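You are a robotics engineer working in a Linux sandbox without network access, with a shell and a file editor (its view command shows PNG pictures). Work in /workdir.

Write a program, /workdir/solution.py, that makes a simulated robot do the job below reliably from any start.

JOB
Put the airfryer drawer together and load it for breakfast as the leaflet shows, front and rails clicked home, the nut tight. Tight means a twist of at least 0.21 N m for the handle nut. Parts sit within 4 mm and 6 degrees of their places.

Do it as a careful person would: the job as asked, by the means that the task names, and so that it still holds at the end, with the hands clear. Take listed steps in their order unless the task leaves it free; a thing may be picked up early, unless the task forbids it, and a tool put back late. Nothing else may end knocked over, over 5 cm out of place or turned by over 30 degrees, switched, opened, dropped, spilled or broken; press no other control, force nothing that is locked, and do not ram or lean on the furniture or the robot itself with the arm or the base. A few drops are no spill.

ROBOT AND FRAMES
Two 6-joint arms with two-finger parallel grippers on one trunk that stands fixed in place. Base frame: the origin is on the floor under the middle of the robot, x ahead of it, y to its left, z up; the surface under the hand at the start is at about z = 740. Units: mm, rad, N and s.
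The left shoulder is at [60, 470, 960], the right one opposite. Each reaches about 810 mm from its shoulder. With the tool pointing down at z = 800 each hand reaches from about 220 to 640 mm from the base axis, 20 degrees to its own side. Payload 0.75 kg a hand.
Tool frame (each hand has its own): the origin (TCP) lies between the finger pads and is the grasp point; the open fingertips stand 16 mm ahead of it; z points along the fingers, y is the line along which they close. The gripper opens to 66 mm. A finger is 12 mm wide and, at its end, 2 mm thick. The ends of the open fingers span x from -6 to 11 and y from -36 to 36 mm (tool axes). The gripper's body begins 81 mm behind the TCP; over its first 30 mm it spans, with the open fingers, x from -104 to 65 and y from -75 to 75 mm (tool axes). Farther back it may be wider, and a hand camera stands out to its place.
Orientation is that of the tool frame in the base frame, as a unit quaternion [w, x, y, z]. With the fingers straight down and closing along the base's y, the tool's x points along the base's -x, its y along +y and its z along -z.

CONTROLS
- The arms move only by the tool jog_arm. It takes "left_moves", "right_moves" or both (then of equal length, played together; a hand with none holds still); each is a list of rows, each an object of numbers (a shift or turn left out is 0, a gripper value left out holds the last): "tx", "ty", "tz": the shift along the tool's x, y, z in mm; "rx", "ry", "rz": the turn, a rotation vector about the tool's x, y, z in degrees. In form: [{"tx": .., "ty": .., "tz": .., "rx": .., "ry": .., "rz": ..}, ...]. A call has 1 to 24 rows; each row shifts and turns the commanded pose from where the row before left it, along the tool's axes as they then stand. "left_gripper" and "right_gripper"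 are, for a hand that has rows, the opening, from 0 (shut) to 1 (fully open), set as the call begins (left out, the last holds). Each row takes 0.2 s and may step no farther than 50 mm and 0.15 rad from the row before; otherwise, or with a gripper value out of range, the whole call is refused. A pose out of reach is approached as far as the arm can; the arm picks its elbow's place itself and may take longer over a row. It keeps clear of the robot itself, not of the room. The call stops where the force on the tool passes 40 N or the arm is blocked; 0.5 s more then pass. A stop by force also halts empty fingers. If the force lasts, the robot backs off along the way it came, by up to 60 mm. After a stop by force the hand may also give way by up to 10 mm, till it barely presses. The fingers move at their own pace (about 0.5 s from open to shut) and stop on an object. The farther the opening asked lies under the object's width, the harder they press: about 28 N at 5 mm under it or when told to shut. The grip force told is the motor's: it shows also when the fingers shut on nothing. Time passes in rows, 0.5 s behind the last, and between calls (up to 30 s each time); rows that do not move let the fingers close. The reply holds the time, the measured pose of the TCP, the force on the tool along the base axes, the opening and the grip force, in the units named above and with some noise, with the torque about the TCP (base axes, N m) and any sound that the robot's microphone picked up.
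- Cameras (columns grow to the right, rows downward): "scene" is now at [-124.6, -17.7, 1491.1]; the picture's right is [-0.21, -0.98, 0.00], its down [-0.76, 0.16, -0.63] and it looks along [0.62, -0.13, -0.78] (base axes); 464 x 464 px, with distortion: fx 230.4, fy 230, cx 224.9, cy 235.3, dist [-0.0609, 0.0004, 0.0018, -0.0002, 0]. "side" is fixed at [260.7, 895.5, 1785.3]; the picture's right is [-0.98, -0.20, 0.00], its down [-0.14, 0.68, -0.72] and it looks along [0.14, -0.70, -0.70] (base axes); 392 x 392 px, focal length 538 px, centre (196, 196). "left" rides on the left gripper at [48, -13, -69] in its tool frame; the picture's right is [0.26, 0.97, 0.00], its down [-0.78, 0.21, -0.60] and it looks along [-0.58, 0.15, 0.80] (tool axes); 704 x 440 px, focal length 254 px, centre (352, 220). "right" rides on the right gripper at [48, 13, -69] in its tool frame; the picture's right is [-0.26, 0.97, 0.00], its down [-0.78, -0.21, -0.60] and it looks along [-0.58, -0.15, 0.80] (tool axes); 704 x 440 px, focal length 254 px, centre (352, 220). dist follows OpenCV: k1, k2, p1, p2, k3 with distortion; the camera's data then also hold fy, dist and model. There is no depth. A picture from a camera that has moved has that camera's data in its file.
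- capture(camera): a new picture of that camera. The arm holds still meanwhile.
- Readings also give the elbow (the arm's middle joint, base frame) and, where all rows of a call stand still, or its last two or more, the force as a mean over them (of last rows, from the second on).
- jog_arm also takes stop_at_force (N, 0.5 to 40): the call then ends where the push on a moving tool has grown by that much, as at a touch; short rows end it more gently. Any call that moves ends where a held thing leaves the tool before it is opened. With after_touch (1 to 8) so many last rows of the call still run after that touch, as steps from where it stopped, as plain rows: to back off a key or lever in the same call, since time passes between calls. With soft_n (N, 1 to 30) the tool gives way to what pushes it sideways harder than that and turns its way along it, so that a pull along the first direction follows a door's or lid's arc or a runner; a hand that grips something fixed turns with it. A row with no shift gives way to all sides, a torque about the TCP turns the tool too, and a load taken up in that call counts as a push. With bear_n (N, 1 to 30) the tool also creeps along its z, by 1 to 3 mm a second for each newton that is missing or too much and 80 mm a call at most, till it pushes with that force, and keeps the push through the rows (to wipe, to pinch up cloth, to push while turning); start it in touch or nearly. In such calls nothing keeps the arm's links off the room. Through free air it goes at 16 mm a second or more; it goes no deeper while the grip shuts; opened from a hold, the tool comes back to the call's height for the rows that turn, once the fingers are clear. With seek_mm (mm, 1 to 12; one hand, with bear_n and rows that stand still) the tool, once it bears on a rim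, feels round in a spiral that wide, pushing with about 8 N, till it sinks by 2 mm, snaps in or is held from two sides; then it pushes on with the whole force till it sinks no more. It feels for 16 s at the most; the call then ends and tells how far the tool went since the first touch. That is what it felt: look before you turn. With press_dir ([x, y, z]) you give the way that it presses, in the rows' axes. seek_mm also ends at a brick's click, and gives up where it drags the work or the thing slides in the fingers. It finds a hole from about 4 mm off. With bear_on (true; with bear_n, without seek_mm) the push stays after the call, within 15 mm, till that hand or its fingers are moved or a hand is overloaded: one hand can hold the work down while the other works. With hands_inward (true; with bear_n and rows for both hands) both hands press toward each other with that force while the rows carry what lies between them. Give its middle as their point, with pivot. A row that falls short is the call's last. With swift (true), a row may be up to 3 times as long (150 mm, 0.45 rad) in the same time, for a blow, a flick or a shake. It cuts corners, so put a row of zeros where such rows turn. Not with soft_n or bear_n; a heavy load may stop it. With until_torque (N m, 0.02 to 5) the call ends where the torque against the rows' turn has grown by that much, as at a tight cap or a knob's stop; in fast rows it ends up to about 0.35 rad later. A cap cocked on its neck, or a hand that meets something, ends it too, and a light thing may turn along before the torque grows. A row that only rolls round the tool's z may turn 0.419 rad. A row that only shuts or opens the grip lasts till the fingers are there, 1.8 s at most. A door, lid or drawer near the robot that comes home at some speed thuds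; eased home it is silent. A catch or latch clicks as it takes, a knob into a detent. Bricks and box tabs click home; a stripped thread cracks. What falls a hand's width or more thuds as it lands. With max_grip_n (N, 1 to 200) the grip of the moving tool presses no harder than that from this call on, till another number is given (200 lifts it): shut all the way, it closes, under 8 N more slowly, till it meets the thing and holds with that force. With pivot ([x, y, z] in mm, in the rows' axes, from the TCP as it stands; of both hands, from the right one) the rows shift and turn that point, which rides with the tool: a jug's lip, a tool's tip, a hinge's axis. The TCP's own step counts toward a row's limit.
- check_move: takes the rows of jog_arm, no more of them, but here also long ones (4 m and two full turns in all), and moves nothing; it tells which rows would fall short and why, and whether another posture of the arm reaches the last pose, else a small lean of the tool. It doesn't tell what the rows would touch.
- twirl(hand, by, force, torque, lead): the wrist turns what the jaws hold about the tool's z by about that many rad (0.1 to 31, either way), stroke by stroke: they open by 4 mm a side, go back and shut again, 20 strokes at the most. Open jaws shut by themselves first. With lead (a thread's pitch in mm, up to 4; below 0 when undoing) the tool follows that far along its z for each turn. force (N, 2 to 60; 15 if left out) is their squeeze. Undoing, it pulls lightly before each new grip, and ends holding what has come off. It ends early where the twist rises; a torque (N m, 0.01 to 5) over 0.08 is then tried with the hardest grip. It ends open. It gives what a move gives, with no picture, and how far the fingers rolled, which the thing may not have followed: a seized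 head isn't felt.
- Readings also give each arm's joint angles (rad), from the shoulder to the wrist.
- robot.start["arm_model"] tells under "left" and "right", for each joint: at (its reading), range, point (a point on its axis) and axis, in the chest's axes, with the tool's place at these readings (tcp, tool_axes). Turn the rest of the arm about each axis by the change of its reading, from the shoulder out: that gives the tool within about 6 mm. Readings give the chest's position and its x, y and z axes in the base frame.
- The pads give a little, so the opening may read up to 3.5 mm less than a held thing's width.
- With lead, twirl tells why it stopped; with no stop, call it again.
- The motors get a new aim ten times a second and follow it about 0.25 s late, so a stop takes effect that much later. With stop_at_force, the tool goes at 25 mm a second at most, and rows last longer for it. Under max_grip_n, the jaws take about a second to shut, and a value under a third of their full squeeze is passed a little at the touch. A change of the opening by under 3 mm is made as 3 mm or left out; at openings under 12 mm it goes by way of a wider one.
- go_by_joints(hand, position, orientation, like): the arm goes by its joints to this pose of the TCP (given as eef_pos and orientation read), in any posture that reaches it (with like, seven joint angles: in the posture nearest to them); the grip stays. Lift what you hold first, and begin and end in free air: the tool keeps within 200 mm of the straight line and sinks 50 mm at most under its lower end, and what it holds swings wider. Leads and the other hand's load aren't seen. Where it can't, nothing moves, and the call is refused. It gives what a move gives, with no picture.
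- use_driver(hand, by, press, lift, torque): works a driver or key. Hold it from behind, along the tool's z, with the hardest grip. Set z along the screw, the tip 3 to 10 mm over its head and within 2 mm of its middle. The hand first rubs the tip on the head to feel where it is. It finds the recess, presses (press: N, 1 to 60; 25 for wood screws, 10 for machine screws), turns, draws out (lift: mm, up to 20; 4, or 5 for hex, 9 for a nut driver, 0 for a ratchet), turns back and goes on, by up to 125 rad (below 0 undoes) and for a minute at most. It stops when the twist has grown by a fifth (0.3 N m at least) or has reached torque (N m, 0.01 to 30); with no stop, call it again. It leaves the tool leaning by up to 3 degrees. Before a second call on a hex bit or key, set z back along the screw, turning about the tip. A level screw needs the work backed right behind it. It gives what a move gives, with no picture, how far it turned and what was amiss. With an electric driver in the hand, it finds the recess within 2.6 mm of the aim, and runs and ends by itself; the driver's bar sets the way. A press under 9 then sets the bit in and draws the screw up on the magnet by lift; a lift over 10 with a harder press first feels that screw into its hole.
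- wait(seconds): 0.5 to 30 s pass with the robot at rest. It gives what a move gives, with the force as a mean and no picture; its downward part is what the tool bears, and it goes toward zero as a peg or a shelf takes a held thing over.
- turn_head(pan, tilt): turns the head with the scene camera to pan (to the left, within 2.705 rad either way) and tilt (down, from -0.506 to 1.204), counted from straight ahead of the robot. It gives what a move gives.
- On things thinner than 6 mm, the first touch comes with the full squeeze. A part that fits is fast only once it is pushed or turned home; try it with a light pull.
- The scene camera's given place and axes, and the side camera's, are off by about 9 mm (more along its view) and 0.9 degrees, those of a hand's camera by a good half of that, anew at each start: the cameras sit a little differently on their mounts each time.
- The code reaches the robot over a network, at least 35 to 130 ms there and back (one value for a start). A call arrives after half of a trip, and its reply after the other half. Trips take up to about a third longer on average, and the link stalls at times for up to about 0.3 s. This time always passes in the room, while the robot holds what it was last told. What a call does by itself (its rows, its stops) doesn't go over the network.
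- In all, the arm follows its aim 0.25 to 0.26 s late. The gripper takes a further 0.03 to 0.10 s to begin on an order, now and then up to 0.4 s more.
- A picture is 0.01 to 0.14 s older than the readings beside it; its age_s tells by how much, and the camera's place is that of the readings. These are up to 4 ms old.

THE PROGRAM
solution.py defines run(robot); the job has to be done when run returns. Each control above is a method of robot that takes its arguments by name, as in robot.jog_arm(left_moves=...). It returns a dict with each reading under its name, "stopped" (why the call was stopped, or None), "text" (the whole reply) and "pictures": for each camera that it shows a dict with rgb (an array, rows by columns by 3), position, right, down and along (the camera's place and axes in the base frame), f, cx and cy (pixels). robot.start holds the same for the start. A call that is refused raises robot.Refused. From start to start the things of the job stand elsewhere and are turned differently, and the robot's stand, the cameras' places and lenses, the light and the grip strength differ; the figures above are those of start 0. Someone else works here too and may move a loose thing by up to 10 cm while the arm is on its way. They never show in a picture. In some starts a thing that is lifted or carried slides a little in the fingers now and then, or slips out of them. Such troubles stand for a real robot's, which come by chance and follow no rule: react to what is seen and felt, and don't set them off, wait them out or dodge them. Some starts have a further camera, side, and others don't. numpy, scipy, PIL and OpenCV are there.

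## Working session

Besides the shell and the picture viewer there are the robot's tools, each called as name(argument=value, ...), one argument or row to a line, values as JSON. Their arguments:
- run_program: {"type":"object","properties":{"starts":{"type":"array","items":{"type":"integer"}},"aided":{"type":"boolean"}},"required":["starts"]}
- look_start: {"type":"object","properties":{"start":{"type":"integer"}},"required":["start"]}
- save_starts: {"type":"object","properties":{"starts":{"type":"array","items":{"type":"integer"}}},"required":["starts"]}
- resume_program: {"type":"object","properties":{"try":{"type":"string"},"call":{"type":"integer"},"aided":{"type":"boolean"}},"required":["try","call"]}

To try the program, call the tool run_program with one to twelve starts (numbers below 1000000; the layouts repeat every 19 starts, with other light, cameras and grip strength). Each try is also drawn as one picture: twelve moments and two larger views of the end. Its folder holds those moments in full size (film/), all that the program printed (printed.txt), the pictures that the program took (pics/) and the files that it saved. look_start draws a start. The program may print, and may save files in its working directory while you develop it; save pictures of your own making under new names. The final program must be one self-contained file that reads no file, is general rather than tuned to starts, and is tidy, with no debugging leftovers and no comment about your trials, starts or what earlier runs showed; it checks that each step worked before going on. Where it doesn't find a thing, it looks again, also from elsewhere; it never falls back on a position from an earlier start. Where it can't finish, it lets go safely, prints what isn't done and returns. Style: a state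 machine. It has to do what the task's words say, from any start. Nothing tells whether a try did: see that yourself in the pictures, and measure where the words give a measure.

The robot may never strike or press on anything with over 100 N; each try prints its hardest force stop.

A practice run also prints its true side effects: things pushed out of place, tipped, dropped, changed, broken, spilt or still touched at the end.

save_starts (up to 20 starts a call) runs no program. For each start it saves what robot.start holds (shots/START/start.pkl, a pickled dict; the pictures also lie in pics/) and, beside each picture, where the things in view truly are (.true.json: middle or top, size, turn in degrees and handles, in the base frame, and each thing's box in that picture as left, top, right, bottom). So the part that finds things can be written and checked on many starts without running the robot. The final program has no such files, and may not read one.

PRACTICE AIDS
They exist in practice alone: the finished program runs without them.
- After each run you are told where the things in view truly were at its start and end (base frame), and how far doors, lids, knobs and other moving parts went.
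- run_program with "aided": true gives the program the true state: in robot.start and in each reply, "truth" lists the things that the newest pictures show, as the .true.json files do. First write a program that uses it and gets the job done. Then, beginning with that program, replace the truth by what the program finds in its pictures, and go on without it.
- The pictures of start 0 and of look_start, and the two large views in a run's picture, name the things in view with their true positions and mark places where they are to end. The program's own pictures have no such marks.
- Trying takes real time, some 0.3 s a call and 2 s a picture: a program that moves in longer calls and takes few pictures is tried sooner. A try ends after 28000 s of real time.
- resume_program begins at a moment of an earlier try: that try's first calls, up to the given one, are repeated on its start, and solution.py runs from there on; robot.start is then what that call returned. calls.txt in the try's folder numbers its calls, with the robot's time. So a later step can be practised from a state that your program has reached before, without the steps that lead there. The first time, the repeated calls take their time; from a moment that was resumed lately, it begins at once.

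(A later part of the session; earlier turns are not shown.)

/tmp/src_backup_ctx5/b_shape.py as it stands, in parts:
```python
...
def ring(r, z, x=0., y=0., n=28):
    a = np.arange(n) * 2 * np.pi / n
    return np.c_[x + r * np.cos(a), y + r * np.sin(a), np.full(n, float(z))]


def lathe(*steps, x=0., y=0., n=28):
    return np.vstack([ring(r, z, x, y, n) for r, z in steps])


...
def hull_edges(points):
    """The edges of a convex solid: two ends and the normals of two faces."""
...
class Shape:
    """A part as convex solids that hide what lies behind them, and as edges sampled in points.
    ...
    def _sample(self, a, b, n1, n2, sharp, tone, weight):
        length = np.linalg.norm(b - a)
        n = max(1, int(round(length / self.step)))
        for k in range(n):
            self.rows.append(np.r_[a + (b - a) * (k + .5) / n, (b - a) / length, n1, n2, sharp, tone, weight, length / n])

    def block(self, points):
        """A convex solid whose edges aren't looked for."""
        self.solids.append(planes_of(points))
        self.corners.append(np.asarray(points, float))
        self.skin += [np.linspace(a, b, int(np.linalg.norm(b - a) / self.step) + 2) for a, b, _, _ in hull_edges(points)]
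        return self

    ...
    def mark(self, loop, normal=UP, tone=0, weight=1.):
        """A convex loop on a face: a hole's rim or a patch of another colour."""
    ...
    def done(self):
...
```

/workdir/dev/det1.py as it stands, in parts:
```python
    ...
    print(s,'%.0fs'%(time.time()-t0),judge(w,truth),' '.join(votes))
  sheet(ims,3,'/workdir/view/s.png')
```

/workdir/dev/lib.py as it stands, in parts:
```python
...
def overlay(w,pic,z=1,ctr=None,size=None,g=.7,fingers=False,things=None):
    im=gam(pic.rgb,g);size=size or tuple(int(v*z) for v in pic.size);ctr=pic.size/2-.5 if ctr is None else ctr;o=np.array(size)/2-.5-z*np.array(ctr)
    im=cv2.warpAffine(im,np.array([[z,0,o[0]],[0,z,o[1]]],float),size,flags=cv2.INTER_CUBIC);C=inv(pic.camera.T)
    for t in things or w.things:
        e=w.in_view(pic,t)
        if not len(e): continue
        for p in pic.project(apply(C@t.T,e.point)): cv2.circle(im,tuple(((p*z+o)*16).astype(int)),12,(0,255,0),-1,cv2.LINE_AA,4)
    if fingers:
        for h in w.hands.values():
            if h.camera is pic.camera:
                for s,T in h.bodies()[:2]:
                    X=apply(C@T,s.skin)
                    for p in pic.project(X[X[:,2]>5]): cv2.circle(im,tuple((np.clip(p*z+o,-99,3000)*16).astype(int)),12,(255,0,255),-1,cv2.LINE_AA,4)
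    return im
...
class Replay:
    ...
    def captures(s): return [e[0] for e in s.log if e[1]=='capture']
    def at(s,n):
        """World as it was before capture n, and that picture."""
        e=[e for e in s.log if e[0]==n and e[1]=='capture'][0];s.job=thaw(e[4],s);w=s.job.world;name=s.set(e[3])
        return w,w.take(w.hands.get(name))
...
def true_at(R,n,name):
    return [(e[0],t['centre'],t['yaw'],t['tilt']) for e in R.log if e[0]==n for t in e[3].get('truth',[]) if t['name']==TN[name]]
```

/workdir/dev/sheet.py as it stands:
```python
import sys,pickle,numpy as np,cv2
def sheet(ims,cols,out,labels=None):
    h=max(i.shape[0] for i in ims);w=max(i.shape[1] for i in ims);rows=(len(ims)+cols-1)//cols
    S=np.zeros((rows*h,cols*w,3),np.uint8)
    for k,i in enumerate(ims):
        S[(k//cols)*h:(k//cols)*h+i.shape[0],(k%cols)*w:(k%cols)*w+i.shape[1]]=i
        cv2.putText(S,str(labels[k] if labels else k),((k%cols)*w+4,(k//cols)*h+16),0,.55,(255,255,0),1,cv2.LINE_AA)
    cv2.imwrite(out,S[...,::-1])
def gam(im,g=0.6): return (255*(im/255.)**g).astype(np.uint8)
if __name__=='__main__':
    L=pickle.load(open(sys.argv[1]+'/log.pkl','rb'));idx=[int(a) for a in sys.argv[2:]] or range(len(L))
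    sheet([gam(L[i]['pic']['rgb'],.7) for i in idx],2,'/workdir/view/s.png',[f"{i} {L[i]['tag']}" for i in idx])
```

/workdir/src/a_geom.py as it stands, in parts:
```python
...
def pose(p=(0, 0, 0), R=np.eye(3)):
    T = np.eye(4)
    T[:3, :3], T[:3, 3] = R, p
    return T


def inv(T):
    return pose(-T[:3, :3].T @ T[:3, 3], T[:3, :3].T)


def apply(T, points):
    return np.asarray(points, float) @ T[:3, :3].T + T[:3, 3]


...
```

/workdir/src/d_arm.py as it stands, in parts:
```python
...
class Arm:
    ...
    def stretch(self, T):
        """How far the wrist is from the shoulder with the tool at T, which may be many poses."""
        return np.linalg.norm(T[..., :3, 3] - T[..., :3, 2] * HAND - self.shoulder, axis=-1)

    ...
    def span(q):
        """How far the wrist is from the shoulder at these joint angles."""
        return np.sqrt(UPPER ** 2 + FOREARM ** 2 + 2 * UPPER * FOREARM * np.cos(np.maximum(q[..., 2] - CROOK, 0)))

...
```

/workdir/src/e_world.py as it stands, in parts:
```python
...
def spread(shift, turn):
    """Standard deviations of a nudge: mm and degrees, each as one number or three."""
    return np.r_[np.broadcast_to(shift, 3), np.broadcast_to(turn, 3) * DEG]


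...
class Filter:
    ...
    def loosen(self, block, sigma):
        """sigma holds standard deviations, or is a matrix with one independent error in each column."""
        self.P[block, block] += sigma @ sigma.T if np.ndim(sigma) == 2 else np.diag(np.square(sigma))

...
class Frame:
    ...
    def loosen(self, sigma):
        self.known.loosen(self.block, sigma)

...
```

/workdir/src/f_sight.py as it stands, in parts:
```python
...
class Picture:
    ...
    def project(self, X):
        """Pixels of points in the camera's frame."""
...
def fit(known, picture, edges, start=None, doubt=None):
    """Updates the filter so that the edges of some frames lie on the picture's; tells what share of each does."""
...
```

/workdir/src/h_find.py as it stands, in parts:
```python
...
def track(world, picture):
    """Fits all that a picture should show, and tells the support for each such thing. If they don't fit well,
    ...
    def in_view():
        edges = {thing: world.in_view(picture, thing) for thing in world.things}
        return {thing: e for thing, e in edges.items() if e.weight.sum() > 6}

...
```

run_program(
  starts=[0,1,2],
  aided=true,
)

```text
start 0: the program ran to its end; ended at 1261 s after 704 calls; force stops 2, the hardest at 47 N; side effects: fry cup0 is still touched; picture: runs/026_start0/film.png
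truly, at the start (base frame, mm): fryer pan middle [495.0, -111.0, 789.0], turned -90.0 degrees; drawer handle middle [365.0, -280.0, 757.0], turned -90.0 degrees; crisper plate middle [535.0, 117.0, 773.0], turned -19.0 degrees; teal egg mould middle [280.0, 211.0, 768.0], turned -127.0 degrees; orange egg mould middle [352.0, 76.0, 768.0], turned -170.0 degrees; orange egg mould middle [360.0, 167.0, 768.0], turned 88.0 degrees; teal egg mould middle [411.0, 311.0, 768.0], turned 70.0 degrees; sausage spit middle [436.0, -404.0, 763.0], turned -90.0 degrees; sausage spit middle [436.0, -444.0, 763.0], turned -90.0 degrees; sausage spit middle [436.0, -484.0, 763.0], turned -90.0 degrees; sausage spit middle [436.0, -524.0, 763.0], turned -90.0 degrees; drawer front middle [500.0, -304.0, 790.0], turned -90.0 degrees; handle nut middle [308.0, -280.0, 755.0], turned -90.0 degrees; notched rail middle [365.0, -100.0, 761.0], turned -90.0 degrees; notched rail middle [322.0, -116.0, 753.0], turned 82.0 degrees; white kitchen board middle [440.0, -120.0, 755.0], turned -90.0 degrees
truly, at the end (base frame, mm): fryer pan middle [374.0, -80.0, 789.0], turned -154.0 degrees; drawer handle middle [233.0, -147.0, 812.0], turned -157.0 degrees; crisper plate middle [386.0, -77.0, 777.0], turned 26.0 degrees; teal egg mould middle [430.0, -69.0, 787.0], turned 20.0 degrees; orange egg mould middle [353.0, 76.0, 768.0], turned -170.0 degrees; orange egg mould middle [361.0, 167.0, 768.0], turned 88.0 degrees; teal egg mould middle [412.0, 311.0, 768.0], turned 70.0 degrees; sausage spit middle [436.0, -404.0, 763.0], turned -90.0 degrees; sausage spit middle [436.0, -444.0, 763.0], turned -90.0 degrees; sausage spit middle [436.0, -484.0, 763.0], turned -90.0 degrees;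 sausage spit middle [436.0, -524.0, 763.0], turned -90.0 degrees; drawer front middle [275.0, -127.0, 800.0], turned -154.0 degrees; handle nut middle [265.0, -133.0, 829.0], turned -140.0 degrees; notched rail middle [581.0, -414.0, 761.0], turned -95.0 degrees; notched rail middle [533.0, 268.0, 761.0], turned -172.0 degrees; white kitchen board middle [441.0, -120.0, 755.0], turned -90.0 degrees
[623] fit_in: the teal mould does not come into line with its seat
[639] fit_in: the teal mould does not come into line with its seat
[687] fit_in: the teal mould does not come into line with its seat
[704] fit_in: the teal mould does not come into line with its seat
calls 704 clock 1261 real 837 cpu 125 troubles 4

start 1: the program ran to its end; ended at 914 s after 415 calls; force stops 0; side effects: none; picture: runs/026_start1/film.png
truly, at the start (base frame, mm): fryer pan middle [545.0, -61.0, 789.0], turned -90.0 degrees; drawer handle middle [415.0, -230.0, 757.0], turned -90.0 degrees; crisper plate middle [559.0, 236.0, 773.0], turned 88.0 degrees; teal egg mould middle [330.0, 223.0, 768.0], turned 18.0 degrees; orange egg mould middle [330.0, 355.0, 768.0], turned 148.0 degrees; orange egg mould middle [406.0, 274.0, 768.0], turned -96.0 degrees; teal egg mould middle [504.0, 490.0, 760.0], turned 124.0 degrees; sausage spit middle [486.0, -355.0, 763.0], turned -90.0 degrees; sausage spit middle [486.0, -395.0, 763.0], turned -90.0 degrees; sausage spit middle [486.0, -435.0, 763.0], turned -90.0 degrees; sausage spit middle [486.0, -475.0, 763.0], turned -90.0 degrees; drawer front middle [550.0, -254.0, 790.0], turned -90.0 degrees; handle nut middle [371.0, -212.0, 755.0], turned -100.0 degrees; notched rail middle [415.0, -50.0, 761.0], turned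 -90.0 degrees; notched rail middle [363.0, -50.0, 761.0], turned -90.0 degrees; white kitchen board middle [490.0, -70.0, 755.0], turned -90.0 degrees
truly, at the end (base frame, mm): fryer pan middle [436.0, 9.0, 789.0], turned 176.0 degrees; drawer handle middle [283.0, -29.0, 749.0], turned 80.0 degrees; crisper plate middle [559.0, 236.0, 773.0], turned 88.0 degrees; teal egg mould middle [330.0, 223.0, 768.0], turned 18.0 degrees; orange egg mould middle [330.0, 355.0, 768.0], turned 148.0 degrees; orange egg mould middle [406.0, 274.0, 768.0], turned -96.0 degrees; teal egg mould middle [504.0, 490.0, 760.0], turned 124.0 degrees; sausage spit middle [486.0, -355.0, 763.0], turned -90.0 degrees; sausage spit middle [486.0, -395.0, 763.0], turned -90.0 degrees; sausage spit middle [486.0, -435.0, 763.0], turned -90.0 degrees; sausage spit middle [486.0, -475.0, 763.0], turned -90.0 degrees; drawer front middle [327.0, 16.0, 800.0], turned 176.0 degrees; handle nut middle [371.0, -212.0, 755.0], turned -101.0 degrees; notched rail middle [356.0, -344.0, 761.0], turned -103.0 degrees; notched rail middle [469.0, 359.0, 761.0], turned 3.0 degrees
[128] drag: the pan is no longer before the fingers
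[284] fit_in: the handle does not come into line with its seat
[316] check: the handle is not where it was
[415] Not done: handle, nut, plate, teal mould, teal mould, orange mould, orange mould, rail, rail, spit, spit, spit, spit, tightening the nut
calls 415 clock 914 real 532 cpu 135 troubles 3

start 2: the program ran to its end; ended at 1373 s after 716 calls; force stops 0; side effects: fry cup0 is still touched; picture: runs/026_start2/film.png
truly, at the start (base frame, mm): fryer pan middle [588.0, -123.0, 789.0], turned 131.0 degrees; drawer handle middle [416.0, -290.0, 757.0], turned -88.0 degrees; crisper plate middle [599.0, 175.0, 769.0], turned 176.0 degrees; teal egg mould middle [322.0, 49.0, 768.0], turned -21.0 degrees; orange egg mould middle [321.0, 221.0, 768.0], turned -70.0 degrees; orange egg mould middle [475.0, 300.0, 768.0], turned -176.0 degrees; teal egg mould middle [479.0, 380.0, 760.0], turned 146.0 degrees; sausage spit middle [491.0, -413.0, 763.0], turned -88.0 degrees; sausage spit middle [493.0, -453.0, 763.0], turned -88.0 degrees; sausage spit middle [494.0, -493.0, 763.0], turned -88.0 degrees; sausage spit middle [495.0, -533.0, 763.0], turned -88.0 degrees; drawer front middle [552.0, -310.0, 790.0], turned -88.0 degrees; handle nut middle [343.0, -303.0, 755.0], turned 43.0 degrees; notched rail middle [411.0, -110.0, 761.0], turned -88.0 degrees; notched rail middle [359.0, -112.0, 761.0], turned -88.0 degrees; white kitchen board middle [486.0, -128.0, 755.0], turned -88.0 degrees
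truly, at the end (base frame, mm): fryer pan middle [417.0, -29.0, 789.0], turned -80.0 degrees; drawer handle middle [442.0, -183.0, 812.0], turned -84.0 degrees; crisper plate middle [416.0, -17.0, 777.0], turned 99.0 degrees; teal egg mould middle [444.0, 33.0, 772.0], turned -91.0 degrees; orange egg mould middle [321.0, 221.0, 768.0], turned -70.0 degrees; orange egg mould middle [475.0, 300.0, 768.0], turned -176.0 degrees; teal egg mould middle [479.0, 380.0, 760.0], turned 146.0 degrees; sausage spit middle [491.0, -412.0, 763.0], turned -88.0 degrees; sausage spit middle [493.0, -452.0, 763.0], turned -88.0 degrees; sausage spit middle [494.0, -492.0, 763.0], turned -88.0 degrees; sausage spit middle [495.0, -532.0, 763.0], turned -88.0 degrees; drawer front middle [435.0, -137.0, 800.0], turned -80.0 degrees; handle nut middle [437.0, -149.0, 829.0], turned 47.0 degrees; notched rail middle [346.0, -439.0, 761.0], turned -89.0 degrees; notched rail middle [401.0, 158.0, 761.0], turned 178.0 degrees; white kitchen board middle [486.0, -128.0, 755.0], turned -88.0 degrees
[593] fit_in: the right hand has no free way
[663] fit_in: the teal mould did not go home
[673] fit_in: the teal mould did not go home
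[716] fit_in: the teal mould did not go home
calls 716 clock 1373 real 849 cpu 153 troubles 4
```

```bash
cd /workdir; cat > dev/tr.sh <<'EOF'
# tr.sh tag from to
awk -v a=$2 -v b=$3 '{n=substr($1,2,length($1)-2)+0; if (n>=a && n<=b) print}' $(ls -d /workdir/runs/*$1 | tail -1)/trace.txt | sed -e 's/  */ /g' -e 's/\[ /[/g' -e 's/; the commanded pose.*//' -e 's/, real.*//' | cut -c1-${4:-210}
EOF
grep -E "==|!!|sits|vague|seek|jog_arm" runs/026_start0/trace.txt | sed -e 's/  */ /g' -e 's/; the commanded.*//' | cut -c1-130 | sed -n '12,75p'; bash dev/tr.sh 026_start0 560 625
```

```text
[93] == drag (208 s, real 153, cpu 49)
[111] == search pan (245 s, real 175, cpu 52)
[114] == arrange (252 s, real 179, cpu 53)
[114] == drag (252 s, real 180, cpu 53)
[127] == search pan (276 s, real 192, cpu 55)
[130] == arrange (282 s, real 196, cpu 56)
[130] == fetch front cost 2.1 right tilt 0 at [ 0. 0. 76.] final (282 s, real 197, cpu 56)
[144] == fit_in front (305 s, real 210, cpu 58)
[147] vagueness 1.06
[166] jog_arm: stopped in row 6 (right hand): it sank and bears again, or is held from two sides
[166] seek [[0.8, 0.5, -1.4]]
[169] == check (344 s, real 239, cpu 62)
[171] sits front [-0.1 0.2 -0.2] rot[ 0.2 0.2 -0. ]
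[171] == fetch handle cost 0.0 right tilt 0 at [32. 0. 9.] final (344 s, real 241, cpu 63)
[189] == fit_in handle (380 s, real 255, cpu 65)
[192] vagueness 1.14
[207] seek [[0.0, 0.5, -0.6]]
[210] == check (428 s, real 290, cpu 69)
[212] sits handle [-1.8 -0.8 1.4] rot[1. 2.4 0.1]
[212] == fetch nut cost 0.0 right tilt 0 at [ 0. 0. 10.] final (428 s, real 292, cpu 70)
[224] == fit_in nut (449 s, real 307, cpu 71)
[226] vagueness 1.04
[242] seek [[0.2, 0.0, -0.9]]
[245] == check (492 s, real 348, cpu 75)
[247] sits nut [-0.7 -0. 1.1] rot[1. 1.8 0. ]
[247] == tighten (492 s, real 350, cpu 76)
[463] jog_arm: stopped in row 7 (right hand): the torque grew by the amount asked
[472] jog_arm: stopped in row 7 (right hand): the torque grew by the amount asked
[479] jog_arm: stopped in row 10 (right hand): the torque grew by the amount asked
[490] jog_arm: stopped in row 13 (right hand): the torque grew by the amount asked
[497] jog_arm: stopped in row 12 (right hand): the torque grew by the amount asked
[506] jog_arm: stopped in row 12 (right hand): the torque grew by the amount asked
[513] jog_arm: stopped in row 12 (right hand): the torque grew by the amount asked
[522] jog_arm: stopped in row 13 (right hand): the torque grew by the amount asked
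[527] == fetch plate cost 0.8 left tilt -20 at [ 0. 0. 39.] final (983 s, real 623, cpu 87)
[545] == fit_in plate (1015 s, real 637, cpu 90)
[548] vagueness 7.19
[591] == check (1075 s, real 682, cpu 97)
[593] sits plate [-0.3 1.2 1. ] rot[ 0.2 -0.1 0.1]
[593] == fetch teal mould cost 1.1 left tilt -20 at [-10.5 -18.2 33. ] final (1075 s, real 684, cpu 98)
[608] == fit_in teal mould (1104 s, real 698, cpu 102)
[611] vagueness 0.40
[623] !! fit_in: the teal mould does not come into line with its seat
[623] == recover (1130 s, real 717, cpu 105)
[627] == think_again (1137 s, real 726, cpu 107)
[627] == fit_in teal mould (1137 s, real 726, cpu 107)
[629] vagueness 0.38
[638] jog_arm: stopped in row 3 (left hand): the force on the tool passed its limit at 47 N (the readings are from after the 
[639] !! fit_in: the teal mould does not come into line with its seat
[639] == recover (1155 s, real 747, cpu 110)
[643] == think_again (1161 s, real 755, cpu 111)
[643] == set_down teal mould (1161 s, real 755, cpu 112)
[658] == fetch teal mould cost 1.1 left tilt -20 at [-10.5 -18.2 33. ] final (1188 s, real 780, cpu 115)
[673] == fit_in teal mould (1211 s, real 790, cpu 117)
[675] vagueness 0.41
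[687] !! fit_in: the teal mould does not come into line with its seat
[687] == recover (1234 s, real 811, cpu 121)
[691] == think_again (1242 s, real 819, cpu 122)
[691] == fit_in teal mould (1242 s, real 819, cpu 122)
[693] vagueness 0.37
[703] jog_arm: stopped in row 2 (left hand): the force on the tool passed its limit at 40 N (the readings are from after the 
[704] !! fit_in: the teal mould does not come into line with its seat
[704] == recover (1261 s, real 837, cpu 125)
[561] look r pan:0.80/31 plate:0.76/144 seat [-1.1 -1.2 71.9] rot[-0.3 0.2 0.1]
[562] look l front:0.85/26 plate:0.78/146 seat [-1.5 -1.8 72.1] rot[-0.3 0.1 0.2] grip [0.3 -0.1 0. ] rot[0.1 0.2 -0.1] w9.4
[565] look r pan:0.80/31 plate:0.78/142 seat [0.1 -0.4 72.7] rot[-0.1 0.1 0.2]
[566] look l front:0.86/27 plate:0.78/146 seat [-0.3 -1.1 73.1] rot[-0.2 -0.1 0.3] grip [0.3 -0. 0. ] rot[0.1 0.2 -0.1] w9.4
[571] look r pan:0.76/59 plate:0.74/101 seat [-0.8 1.5 47.8] rot[0.4 0.3 0. ]
[572] look l pan:0.85/37 plate:0.79/146 seat [-0.6 0.7 47.3] rot[0.3 0.4 0. ] grip [0.2 -0.1 0.1] rot[0.1 0.2 -0. ] w9.4
[577] look r pan:0.80/56 plate:0.73/80 seat [0.2 -1.2 23. ] rot[-0. 0.2 -0.2]
[578] look l plate:0.78/146 seat [0.5 -2.5 22.9] rot[-0.3 0.1 -0.3] grip [0.2 -0.1 0.1] rot[0. 0.2 -0.1] w9.4
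[582] look r pan:0.79/56 plate:0.73/80 seat [-0.5 1.2 25. ] rot[0.2 -0.1 -0. ]
[583] look l plate:0.78/146 seat [-0.8 1.5 24.5] rot[0.1 -0. 0.1] grip [0.2 -0.1 0.1] rot[0. 0.2 -0.1] w9.4
[586] look r pan:0.80/55 plate:0.74/80 seat [-0.1 -0.9 22.4] rot[-0.1 -0. 0.2]
[587] look l plate:0.77/145 seat [1. -1. 22.8] rot[-0.1 -0.2 0.1] grip [0.2 -0.1 0.1] rot[0. 0.2 -0.1] w9.4
[589] look l plate:0.78/146 seat [0.6 -0.3 1.1] rot[-0.2 -0.2 0.1] grip [0.2 -0.1 0.1] rot[-0. 0.3 -0.1] w9.4
[591] == check (1075 s
[592] look r pan:0.80/61 plate:0.78/68 
[593] look l pan:0.84/52 plate:0.82/156 
[593] sits plate [-0.3 1.2 1. ] rot[0.2 -0.1 0.1]
[593] == fetch teal mould cost 1.1 left tilt -20 at [-10.5 -18.2 33. ] final (1075 s
[598] look l mould:0.54/37 mould:0.62/44 
[600] look l mould:0.57/59 mould:0.45/47 
[606] closed 3.5 [-0.5 -0. -0.5] rot[-0. 0. -0.]
[608] look l mould:0.55/64 mould:0.56/59 grip [0. -2. 0.1] rot[-9.1 2.9 0.8] w3.1
[608] == fit_in teal mould (1104 s
[611] look l pan:0.86/36 plate:0.79/100 mould:0.54/60 seat [8.9 -18.2 38.1] rot[-0.5 -0.1 -0.2] grip [-0.2 -2.1 0.3] rot[-8.8 3. 0.8] w3.1
[611] vagueness 0.40
[615] look l plate:0.80/94 mould:0.55/59 seat [2.7 -7.4 16.8] rot[-0.2 -0.2 -0.2] grip [-0.4 -2.1 0.3] rot[-8.7 2.8 0.9] w3.1
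[619] look l plate:0.81/94 mould:0.55/59 seat [2.1 -7.4 16.6] rot[-0. 0.3 0.1] grip [-0.5 -2. 0.5] rot[-8.3 3. 1. ] w3.1
[623] look l plate:0.81/94 mould:0.52/59 seat [2.5 -6.1 16.4] rot[0.4 -0.3 -0.9] grip [-0.6 -2. 0.1] rot[-8.2 2.4 1. ] w3.1
[623] !! fit_in: the teal mould does not come into line with its seat
[623] == recover (1130 s
[624] look l plate:0.81/94 mould:0.56/60 seat [2.2 -6.3 16.6] rot[0.2 0. -0.8] grip [-0.6 -2. 0.5] rot[-7.8 2.6 0.9] w3.1
```

```bash
cd /workdir/dev; export OMP_NUM_THREADS=1 OPENBLAS_NUM_THREADS=1; cat > tmp.py <<'EOF'
from lib import *
R=Replay('026_start0');ims=[]
for n in (600,608,619):
    w,p=R.at(n);track(w,p);h=w.hands['left'];print(n,h.arm.q,h.arm.span(h.arm.q),h.arm.stretch(h.T))
    ims+=[gam(p.rgb,.6),overlay(w,p,1.,g=.6)]
sheet(ims,2,'/workdir/view/s.png')
for e in R.log:
    if e[0] in range(630,640): print(e[0],e[1],e[3].get('left_wrist_force'),e[3].get('left_joint angles'))
EOF
python3 tmp.py
```

```text
600 [-0.63  0.46  1.87 -0.39  1.08  1.6 ] 404.64626204993823 406.3939770556161
608 [-0.65  0.42  1.9  -0.41  1.08  1.59] 398.0698877705092 400.09901877307385
619 [-1.01  1.21  0.38  0.2   1.3  -1.09] 603.169731517653 604.9906416545812
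630 jog_arm [2.2, -5.5, 14.1] [1.012, 1.176, 0.0, 0.445, -0.213, 1.346, 1.077]
631 jog_arm [2.1, -2.6, 15.5] [1.011, 1.162, 0.0, 0.471, -0.213, 1.326, 1.075]
632 jog_arm [6.3, -11.1, 18.7] [1.011, 1.166, 0.0, 0.464, -0.213, 1.33, 1.077]
633 capture None None
634 jog_arm [-11.8, 17.9, 25.9] [1.011, 1.175, 0.0, 0.45, -0.211, 1.332, 1.075]
635 jog_arm [-4.9, 7.5, 27.0] [1.011, 1.169, 0.0, 0.461, -0.211, 1.319, 1.077]
636 jog_arm [-8.9, 13.3, 28.4] [1.011, 1.157, 0.0, 0.487, -0.213, 1.295, 1.08]
637 capture None None
638 jog_arm [11.3, -18.0, 2.7] [1.011, 1.148, 0.0, 0.503, -0.213, 1.279, 1.075]
639 capture None None
```

View /workdir/view/s.png

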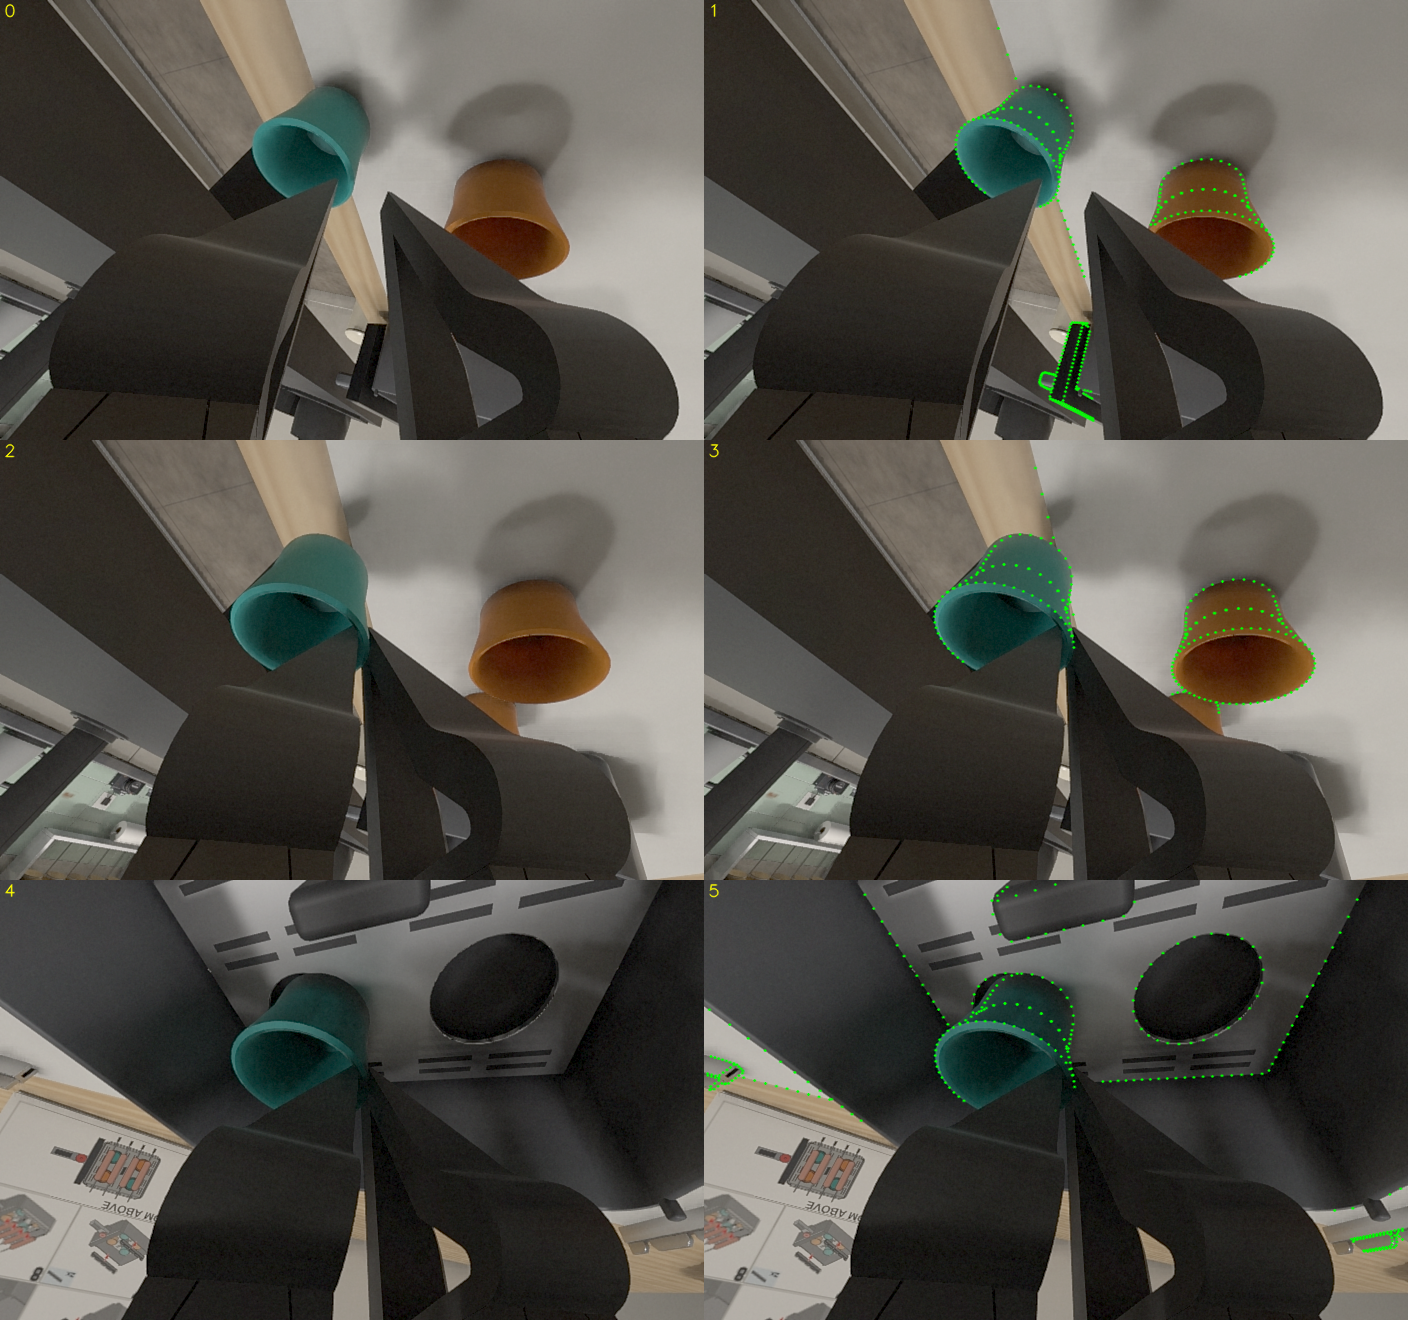

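```bash
cd /workdir; bash dev/tr.sh 026_start1 120 129 150;  bash dev/tr.sh 026_start1 255 330 190; echo; bash dev/tr.sh 026_start2 588 596 170;  bash dev/tr.sh 026_start2 640 675 190
```

```text
[120] == search pan (266 s
[123] look l board:0.76/48 pan:0.35/94 front:0.77/26 plate:0.74/56 rail:0.76/35 rail:0.81/39 
[123] == arrange (272 s
[123] == drag (272 s
[126] look l pan:0.77/82 handle:0.81/29 
[128] look l pan:0.25/76 handle:0.07/28 
[128] !! drag: the pan is no longer before the fingers
[128] == recover (286 s
[260] closed 24.1 [0.4 0. 0.1] rot[-0. 0.1 -0. ]
[262] look r pan:0.84/30 nut:0.72/30 handle:0.80/102 grip [1.1 -0. 0.5] rot[-0.4 -0.2 0.1] w24.1
[262] == fit_in handle (550 s
[265] look r board:0.84/43 front:0.83/52 handle:0.77/103 rail:0.82/35 seat [1.4 -2. 54.2] rot[-0.1 2.1 -0.6] grip [1. 0.1 0.4] rot[-0.4 0. 0. ] w24.1
[265] vagueness 1.05
[268] look l board:0.81/44 pan:0.83/27 front:0.70/58 handle:0.83/30 seat [1.1 -2.3 54.6] rot[-0.1 2. -0.8]
[269] look r board:0.85/43 front:0.82/49 handle:0.77/103 rail:0.83/37 seat [0.7 -1.6 54.6] rot[-0.2 2.1 -0.7] grip [1. 0.1 0.4] rot[-0.3 0.1 -0. ] w24.1
[273] look l board:0.84/41 pan:0.84/27 front:0.71/58 handle:0.80/29 seat [-4.4 -0.1 39.8] rot[-0.3 1. -0.2]
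[274] look r board:0.84/43 front:0.82/46 handle:0.74/103 rail:0.83/33 seat [-4.6 0.6 40.1] rot[-0.4 1.8 -0.1] grip [0.8 -0. 0.7] rot[-0.3 0.9 0.1] w24.1
[278] look l board:0.84/41 pan:0.84/27 front:0.70/58 handle:0.47/28 seat [-2.6 0.2 35.7] rot[-0.2 0.5 -0.3]
[279] look r board:0.84/44 front:0.77/41 handle:0.76/104 rail:0.82/33 seat [-2.9 1.8 38.6] rot[0.3 4.9 -0.5] grip [-0. -0.1 1. ] rot[-0.8 5.4 -0. ] w24.1
[283] look l board:0.84/40 pan:0.84/27 front:0.71/55 handle:0.43/29 seat [-0.9 -0.7 32.6] rot[0.2 -0.1 -0.1]
[284] look r board:0.86/43 front:0.64/40 handle:0.75/105 rail:0.83/26 seat [-1. 1.4 37.3] rot[-0.2 5.8 -0.9] grip [-1.3 -0.1 1.9] rot[-0.4 11.3 -0.8] w24.1
[284] !! fit_in: the handle does not come into line with its seat
[284] == recover (584 s
[286] look r board:0.86/43 front:0.82/30 handle:0.73/110 rail:0.83/27 seat [-1. 1.3 37.5] rot[-0.2 6.2 -0.8] grip [-1.3 -0. 1.9] rot[-0.4 11.7 -0.7] w24.1
[288] look r board:0.86/45 front:0.79/36 handle:0.73/109 rail:0.81/40 seat [0.8 4.4 61.1] rot[0.6 6.1 -0.4] grip [-1.3 -0. 1.8] rot[-0.5 12. -0.6] w24.1
[288] == think_again (590 s
[288] == fit_in handle (590 s
[290] look r board:0.86/43 handle:0.73/110 rail:0.81/27 seat [0. 0.3 50.9] rot[-0.1 -0.4 -0.2] grip [-1.3 -0. 1.9] rot[-0.4 11.6 -0.7] w24.1
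[290] vagueness 1.68
[292] look l board:0.83/40 pan:0.85/26 front:0.74/56 mould:0.84/25 handle:0.80/33 seat [0.3 -0.7 51.2] rot[-0.3 -0.1 -0.2]
[293] look r board:0.86/43 handle:0.74/112 rail:0.81/27 seat [0. 0.2 51.1] rot[-0.2 -0.1 -0.1] grip [-1.3 -0. 1.9] rot[-0.3 11.8 -0.7] w24.1
[297] look l board:0.84/40 pan:0.85/27 front:0.73/52 mould:0.82/25 handle:0.80/29 seat [0.5 0.2 34.2] rot[0. -0.2 -0.1]
[298] look r board:0.86/39 front:0.82/26 handle:0.76/112 seat [0.1 1.1 34.1] rot[0.3 -0.3 0. ] grip [-1.3 -0. 1.9] rot[-0.3 11.8 -0.6] w24.1
[302] look l board:0.84/39 pan:0.85/27 front:0.74/51 mould:0.84/25 handle:0.79/30 seat [-1.4 -1.3 35.5] rot[-0.3 0.4 -0.1]
[303] look r board:0.86/42 front:0.79/27 handle:0.76/112 seat [-1.6 -0.7 35. ] rot[-0.4 0.2 0. ] grip [-1.3 -0. 1.9] rot[-0.2 11.8 -0.6] w24.1
[307] look l board:0.84/40 pan:0.85/27 front:0.73/52 handle:0.79/29 seat [0.4 -0.8 35.5] rot[-0.2 0.3 0.1]
[308] look r board:0.86/40 front:0.80/27 handle:0.76/112 seat [0.1 -0. 35.3] rot[-0. 0.2 0.1] grip [-1.3 -0. 2. ] rot[-0.2 11.8 -0.6] w24.1
[310] seek [[-0.2, 0.2, -2.0]]
[311] look r board:0.86/31 front:0.75/50 handle:0.74/107 seat [-1.6 0.5 1.7] rot[-0.4 4.7 -0.5] grip [-1.8 -0.1 2.7] rot[-0.7 16.2 -0.6] w24.1
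[313] == check (635 s
[314] look l board:0.85/35 pan:0.85/25 front:0.74/42 handle:0.30/40 
[315] look r board:0.86/48 pan:0.85/27 front:0.83/98 handle:0.26/75 rail:0.82/30 
[316] look r board:0.86/50 pan:0.85/26 front:0.83/98 handle:0.26/76 rail:0.81/30 
[316] !! check: the handle is not where it was
[316] sits handle [-13.4 -3.3 -7.4] rot[-2.3 -4.3 4. ]
[316] == recover (635 s
[318] == search handle (644 s
[323] look l board:0.83/51 pan:0.85/36 front:0.79/110 plate:0.78/88 handle:0.30/46 rail:0.81/46 
[323] == search handle (655 s
[329] look r board:0.86/55 front:0.83/112 rail:0.82/40 
[329] == search handle (672 s
[329] == survey (672 s

[588] closed 29.5 [0.2 -0. -0. ] rot[-0. -0. -0.]
[590] look l plate:0.78/121 grip [-0. 0.1 -0. ] rot[-0.1 0.3 -0.5] w29.5
[590] == fit_in plate (1158 s
[593] look l plate:0.80/124 seat [-6. -3.4 86.1] rot[-0.1 0.7 0. ] grip [-0.3 0. 0. ] rot[-0.1 0.3 -0.5] w29.5
[593] vagueness 7.16
[593] !! fit_in: the right hand has no free way
[593] == recover (1165 s
[594] look l plate:0.80/122 seat [-6.7 -3.3 86.7] rot[-0. 0.6 0.1] grip [-0.4 0. 0.1] rot[-0.1 0.3 -0.5] w29.5
[596] look l board:0.86/25 plate:0.81/121 seat [-8.2 -3.2 115.1] rot[-0.1 1.1 0. ] grip [-0.3 -0. 0. ] rot[-0.1 0.3 -0.5] w29.5
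[642] look l board:0.86/26 pan:0.73/27 mould:0.68/36 rail:0.76/64 
[644] look l board:0.86/26 mould:0.59/47 rail:0.72/73 
[652] closed 3.2 [-0.1 -0. 0.3] rot[-0. 0.1 0. ]
[654] look l mould:0.60/44 rail:0.71/76 grip [1.9 0.3 1.7] rot[5.9 -3.1 -0.3] w3.2
[654] == fit_in teal mould (1266 s
[657] look l pan:0.70/92 plate:0.85/58 mould:0.62/42 seat [-2.7 -2.8 34.2] rot[-0.5 0.6 0.1] grip [2.1 0.1 1.7] rot[5.6 -3.5 -0. ] w3.2
[657] vagueness 0.71
[661] look l pan:0.70/86 plate:0.86/51 mould:0.63/42 seat [-0.6 -0.8 20. ] rot[-0.4 -0.1 -0.2] grip [2.1 0. 1.8] rot[5.3 -3.3 -0.1] w3.2
[663] look l pan:0.66/76 plate:0.85/28 mould:0.61/30 seat [2.6 -0.6 1.6] rot[-1. -3.7 -1. ] grip [1.8 0.2 1.4] rot[5.4 0.8 -0.2] w3.2
[663] !! fit_in: the teal mould did not go home
[663] == recover (1285 s
[664] look l pan:0.66/76 plate:0.85/28 mould:0.68/28 seat [8.2 -2.9 4. ] rot[-5.1 -11.4 -3.8] grip [1.1 -1.3 3.4] rot[3.4 9.6 -1.2] w3.2
[666] look l pan:0.71/89 plate:0.84/61 mould:0.57/37 seat [8.4 -4.5 32.9] rot[-6.6 -12.4 -4.1] grip [1.3 -1.5 3.1] rot[2. 10.8 -1.1] w3.2
[667] == think_again (1293 s
[667] == fit_in teal mould (1293 s
[669] look l pan:0.87/55 plate:0.83/94 mould:0.61/37 seat [0.8 -0.9 36.1] rot[0.7 -1.1 -0.4] grip [1.5 -1.4 2.2] rot[2.6 11.6 -1. ] w3.2
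[669] vagueness 0.80
[671] look l pan:0.76/84 plate:0.85/62 mould:0.61/43 seat [-0.1 0.3 20.3] rot[0. 0.1 0.3] grip [-1.7 1.5 0.6] rot[8. 0.4 -4.6] w3.2
[673] look l pan:0.74/80 plate:0.84/59 mould:0.58/31 seat [2.6 0.9 11.2] rot[0.5 -2.7 -0.5] grip [-2.2 1.5 1. ] rot[8.8 2.9 -4.9] w3.2
[673] !! fit_in: the teal mould did not go home
[673] == recover (1301 s
[674] look l pan:0.72/79 plate:0.83/58 mould:0.71/29 seat [7.9 -1.4 10.4] rot[-4.6 -7. -2.7] grip [-1.1 -1.2 2.2] rot[4.8 8.6 -6.1] w3.2
```

```bash
cd /workdir/dev; export OMP_NUM_THREADS=1 OPENBLAS_NUM_THREADS=1; cat > show.py <<'EOF'
"""show.py tag n n ... : pictures with the state after tracking them (-b: before, -r raw, -z=part: zoom on the part)"""
from lib import *
a=[x for x in sys.argv[2:] if not x.startswith('-')];R=Replay(sys.argv[1]);C=R.captures();ims=[];lab=[]
Z=[x[3:] for x in sys.argv if x.startswith('-z=')]
if not a: print(C);sys.exit()
for n in map(int,a):
    n=max(c for c in C if c<=n);w,p=R.at(n)
    if '-b' not in sys.argv: seen=track(w,p);print(n,' '.join(f'{t.name}:{v.share:.2f}/{v.amount:.0f}' for t,v in seen.items()))
    things=[] if '-r' in sys.argv else None
    if Z:
        t=R.job.plan.part if Z[0]=='plan' else getattr(w,Z[0]);X=apply(inv(p.camera.T),t.middle);z=np.clip(130/(t.shape.radius*254/X[2]),1,4)
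        ims.append(overlay(w,p,z,p.project(X),(470,340),g=.6,things=things))
    else: ims.append(overlay(w,p,1.,g=.6,things=things))
    lab.append(n)
sheet(ims,3 if Z else 2,'/workdir/view/s.png',lab)
EOF
sed -i 's/for t in things or w.things:/for t in (w.things if things is None else things):/' lib.py; python3 show.py 026_start1 307 308 311 314 315 323 -z=handle -r; python3 - <<'EOF'
from lib import *
R=Replay('026_start1')
for n in range(307,318): print(n,true_at(R,n,'handle'),[e[3].get('heard') for e in R.log if e[0]==n],[e[3].get('right_grip_width') for e in R.log if e[0]==n])
EOF
```

```text
307 board:0.84/40 pan:0.85/27 front:0.73/52 teal mould:0.85/19 orange mould:0.84/25 handle:0.79/29
308 board:0.86/40 pan:0.82/16 front:0.80/27 teal mould:0.44/13 handle:0.76/112 rail:0.82/21
311 board:0.86/31 front:0.75/50 handle:0.74/107 rail:0.84/7
314 board:0.85/35 pan:0.85/25 front:0.74/42 teal mould:0.85/19 orange mould:0.82/24 handle:0.30/40
315 board:0.86/48 pan:0.85/27 front:0.83/98 nut:0.79/7 handle:0.26/75 rail:0.82/30
323 board:0.83/51 pan:0.85/36 front:0.79/110 plate:0.78/88 teal mould:0.69/24 teal mould:0.67/11 orange mould:0.60/13 orange mould:0.66/21 handle:0.30/46 rail:0.81/46
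307 [(307, [279.0, 19.0, 846.0], 176.0, 1)] [None] [None]
308 [(308, [279.0, 19.0, 846.0], 176.0, 1)] [None] [None]
309 [(309, [279.0, 19.0, 839.0], 176.0, 1)] [None] [24.1]
310 [(310, [280.0, 19.0, 810.0], 176.0, 5)] [None] [24.1]
311 [(311, [280.0, 19.0, 810.0], 176.0, 5)] [None] [None]
312 [(312, [280.0, 18.0, 810.0], 177.0, 6)] [None] [34.3]
313 [(313, [283.0, -29.0, 749.0], 80.0, 180)] [None] [34.0]
314 [(314, [283.0, -29.0, 749.0], 80.0, 180)] [None] [None]
315 [(315, [283.0, -29.0, 749.0], 80.0, 180)] [None] [None]
316 [(316, [283.0, -29.0, 749.0], 80.0, 180)] [None] [None]
317 [(317, [283.0, -29.0, 749.0], 80.0, 180)] [None] [34.0]
```

View /workdir/view/s.png

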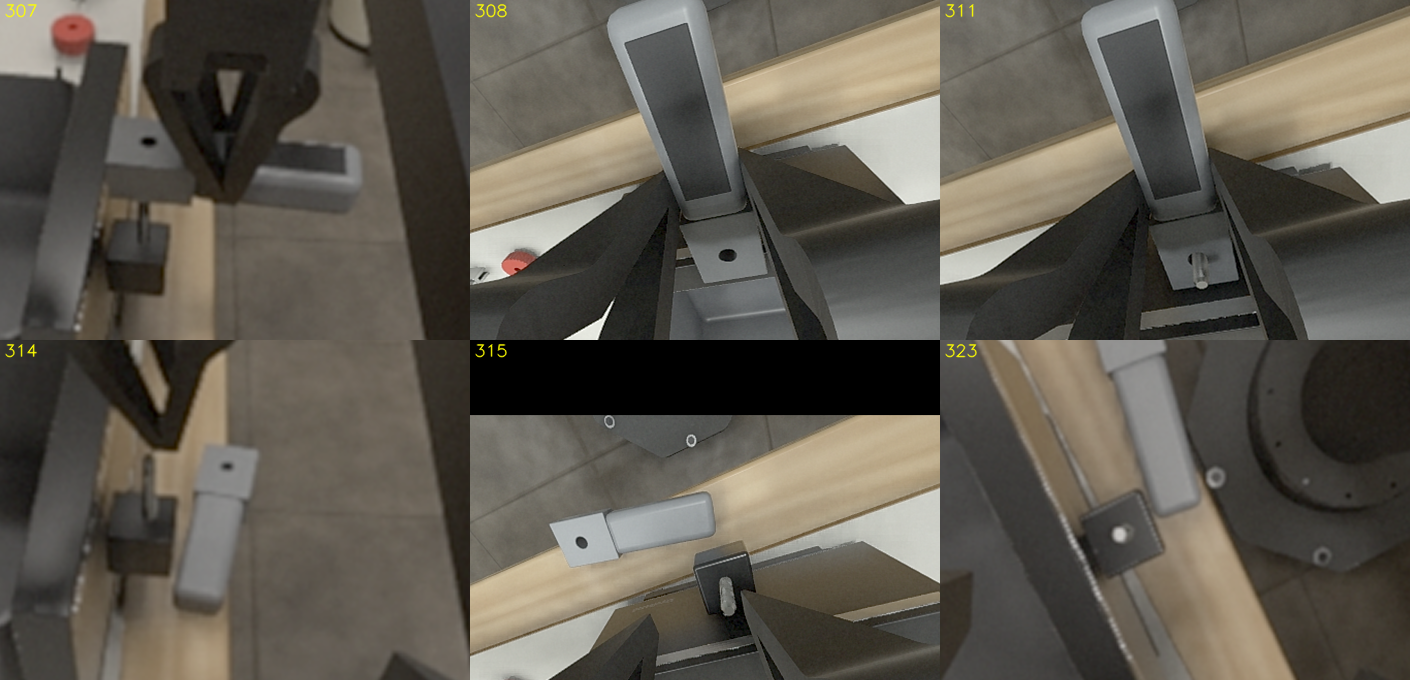

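```bash
cd /workdir/dev; export OMP_NUM_THREADS=1 OPENBLAS_NUM_THREADS=1; cat > tmp.py <<'EOF'
from lib import *
from scipy.optimize import minimize
def mk(p):
    r0,r1,r2,r3,r4,ri,h=p
    s=Shape(3.)
    prof=[(r0,0),(r1,20),(r2,27),(r3,34),(r4,h)]
    s.block(lathe((r0,0),(r1,20))).block(lathe(*prof[1:3])).block(lathe(*prof[2:4])).block(lathe(*prof[3:5]))
    for a,b in zip(prof,prof[1:]):
        for A,B,n1,n2 in hull_edges(lathe(a,b)):
            if abs(A[2]-B[2])>1: s._sample(A,B,n1,n2,0,0,1.)
            elif A[2]<.1: s._sample(A,B,n1,n2,0,0,1.)
            elif A[2]>h-.1: s._sample(A,B,n1,n2,.5,0,1.)
    return s.mark(ring(ri,h)).done()
data=[]
for tag,ns in (('026_start0',(598,600,608,611,652,664,666)),('026_start2',(642,644,654,657,700,702))):
    R=Replay(tag);C=R.captures()
    for n in ns:
        n=max(c for c in C if c<=n);w,p=R.at(n);track(w,p)
        for m in w.moulds:
            if w.in_view(p,m).weight.sum()>35: data.append((w,p,m,w.known.x.copy(),w.known.P.copy()))
print(len(data))
def score(par,show=False):
    s=mk(par);out=[];ims=[]
    for w,p,m,x,P in data:
        w.known.x,w.known.P=x.copy(),P.copy();m.shape=s;m.loosen(spread((1,1,1 if m.carried else .3),2. if m.carried else .5))
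        out.append(fit(w.known,p,{m:w.in_view(p,m)},doubt=1.5)[m])
        if show:
            X=apply(inv(p.camera.T),m.middle);ims.append(overlay(w,p,2.6,p.project(X),(400,340),g=.6,things=[m]))
    if show: sheet(ims[:12],4,'/workdir/view/s.png');print(np.round(out,2))
    return -np.mean(out)
p0=np.array([18.8,19,20.2,22.2,24.1,21.2,40]);print(score(p0))
r=minimize(score,p0,method='Nelder-Mead',options=dict(maxfev=160,initial_simplex=np.vstack([p0,p0+np.eye(7)*.5])));print(r.x,r.fun);score(r.x,True)
EOF
time python3 tmp.py
```

```text
16
-0.6337936378616202
[19.57 20.36 21.61 22.7  23.86 20.75 39.45] -0.7001018202133716
[0.73 0.7  0.77 0.79 0.81 0.73 0.79 0.77 0.74 0.74 0.73 0.76 0.59 0.62 0.51 0.42]
real	1m15.231s
user	1m4.351s
sys	0m1.826s
```

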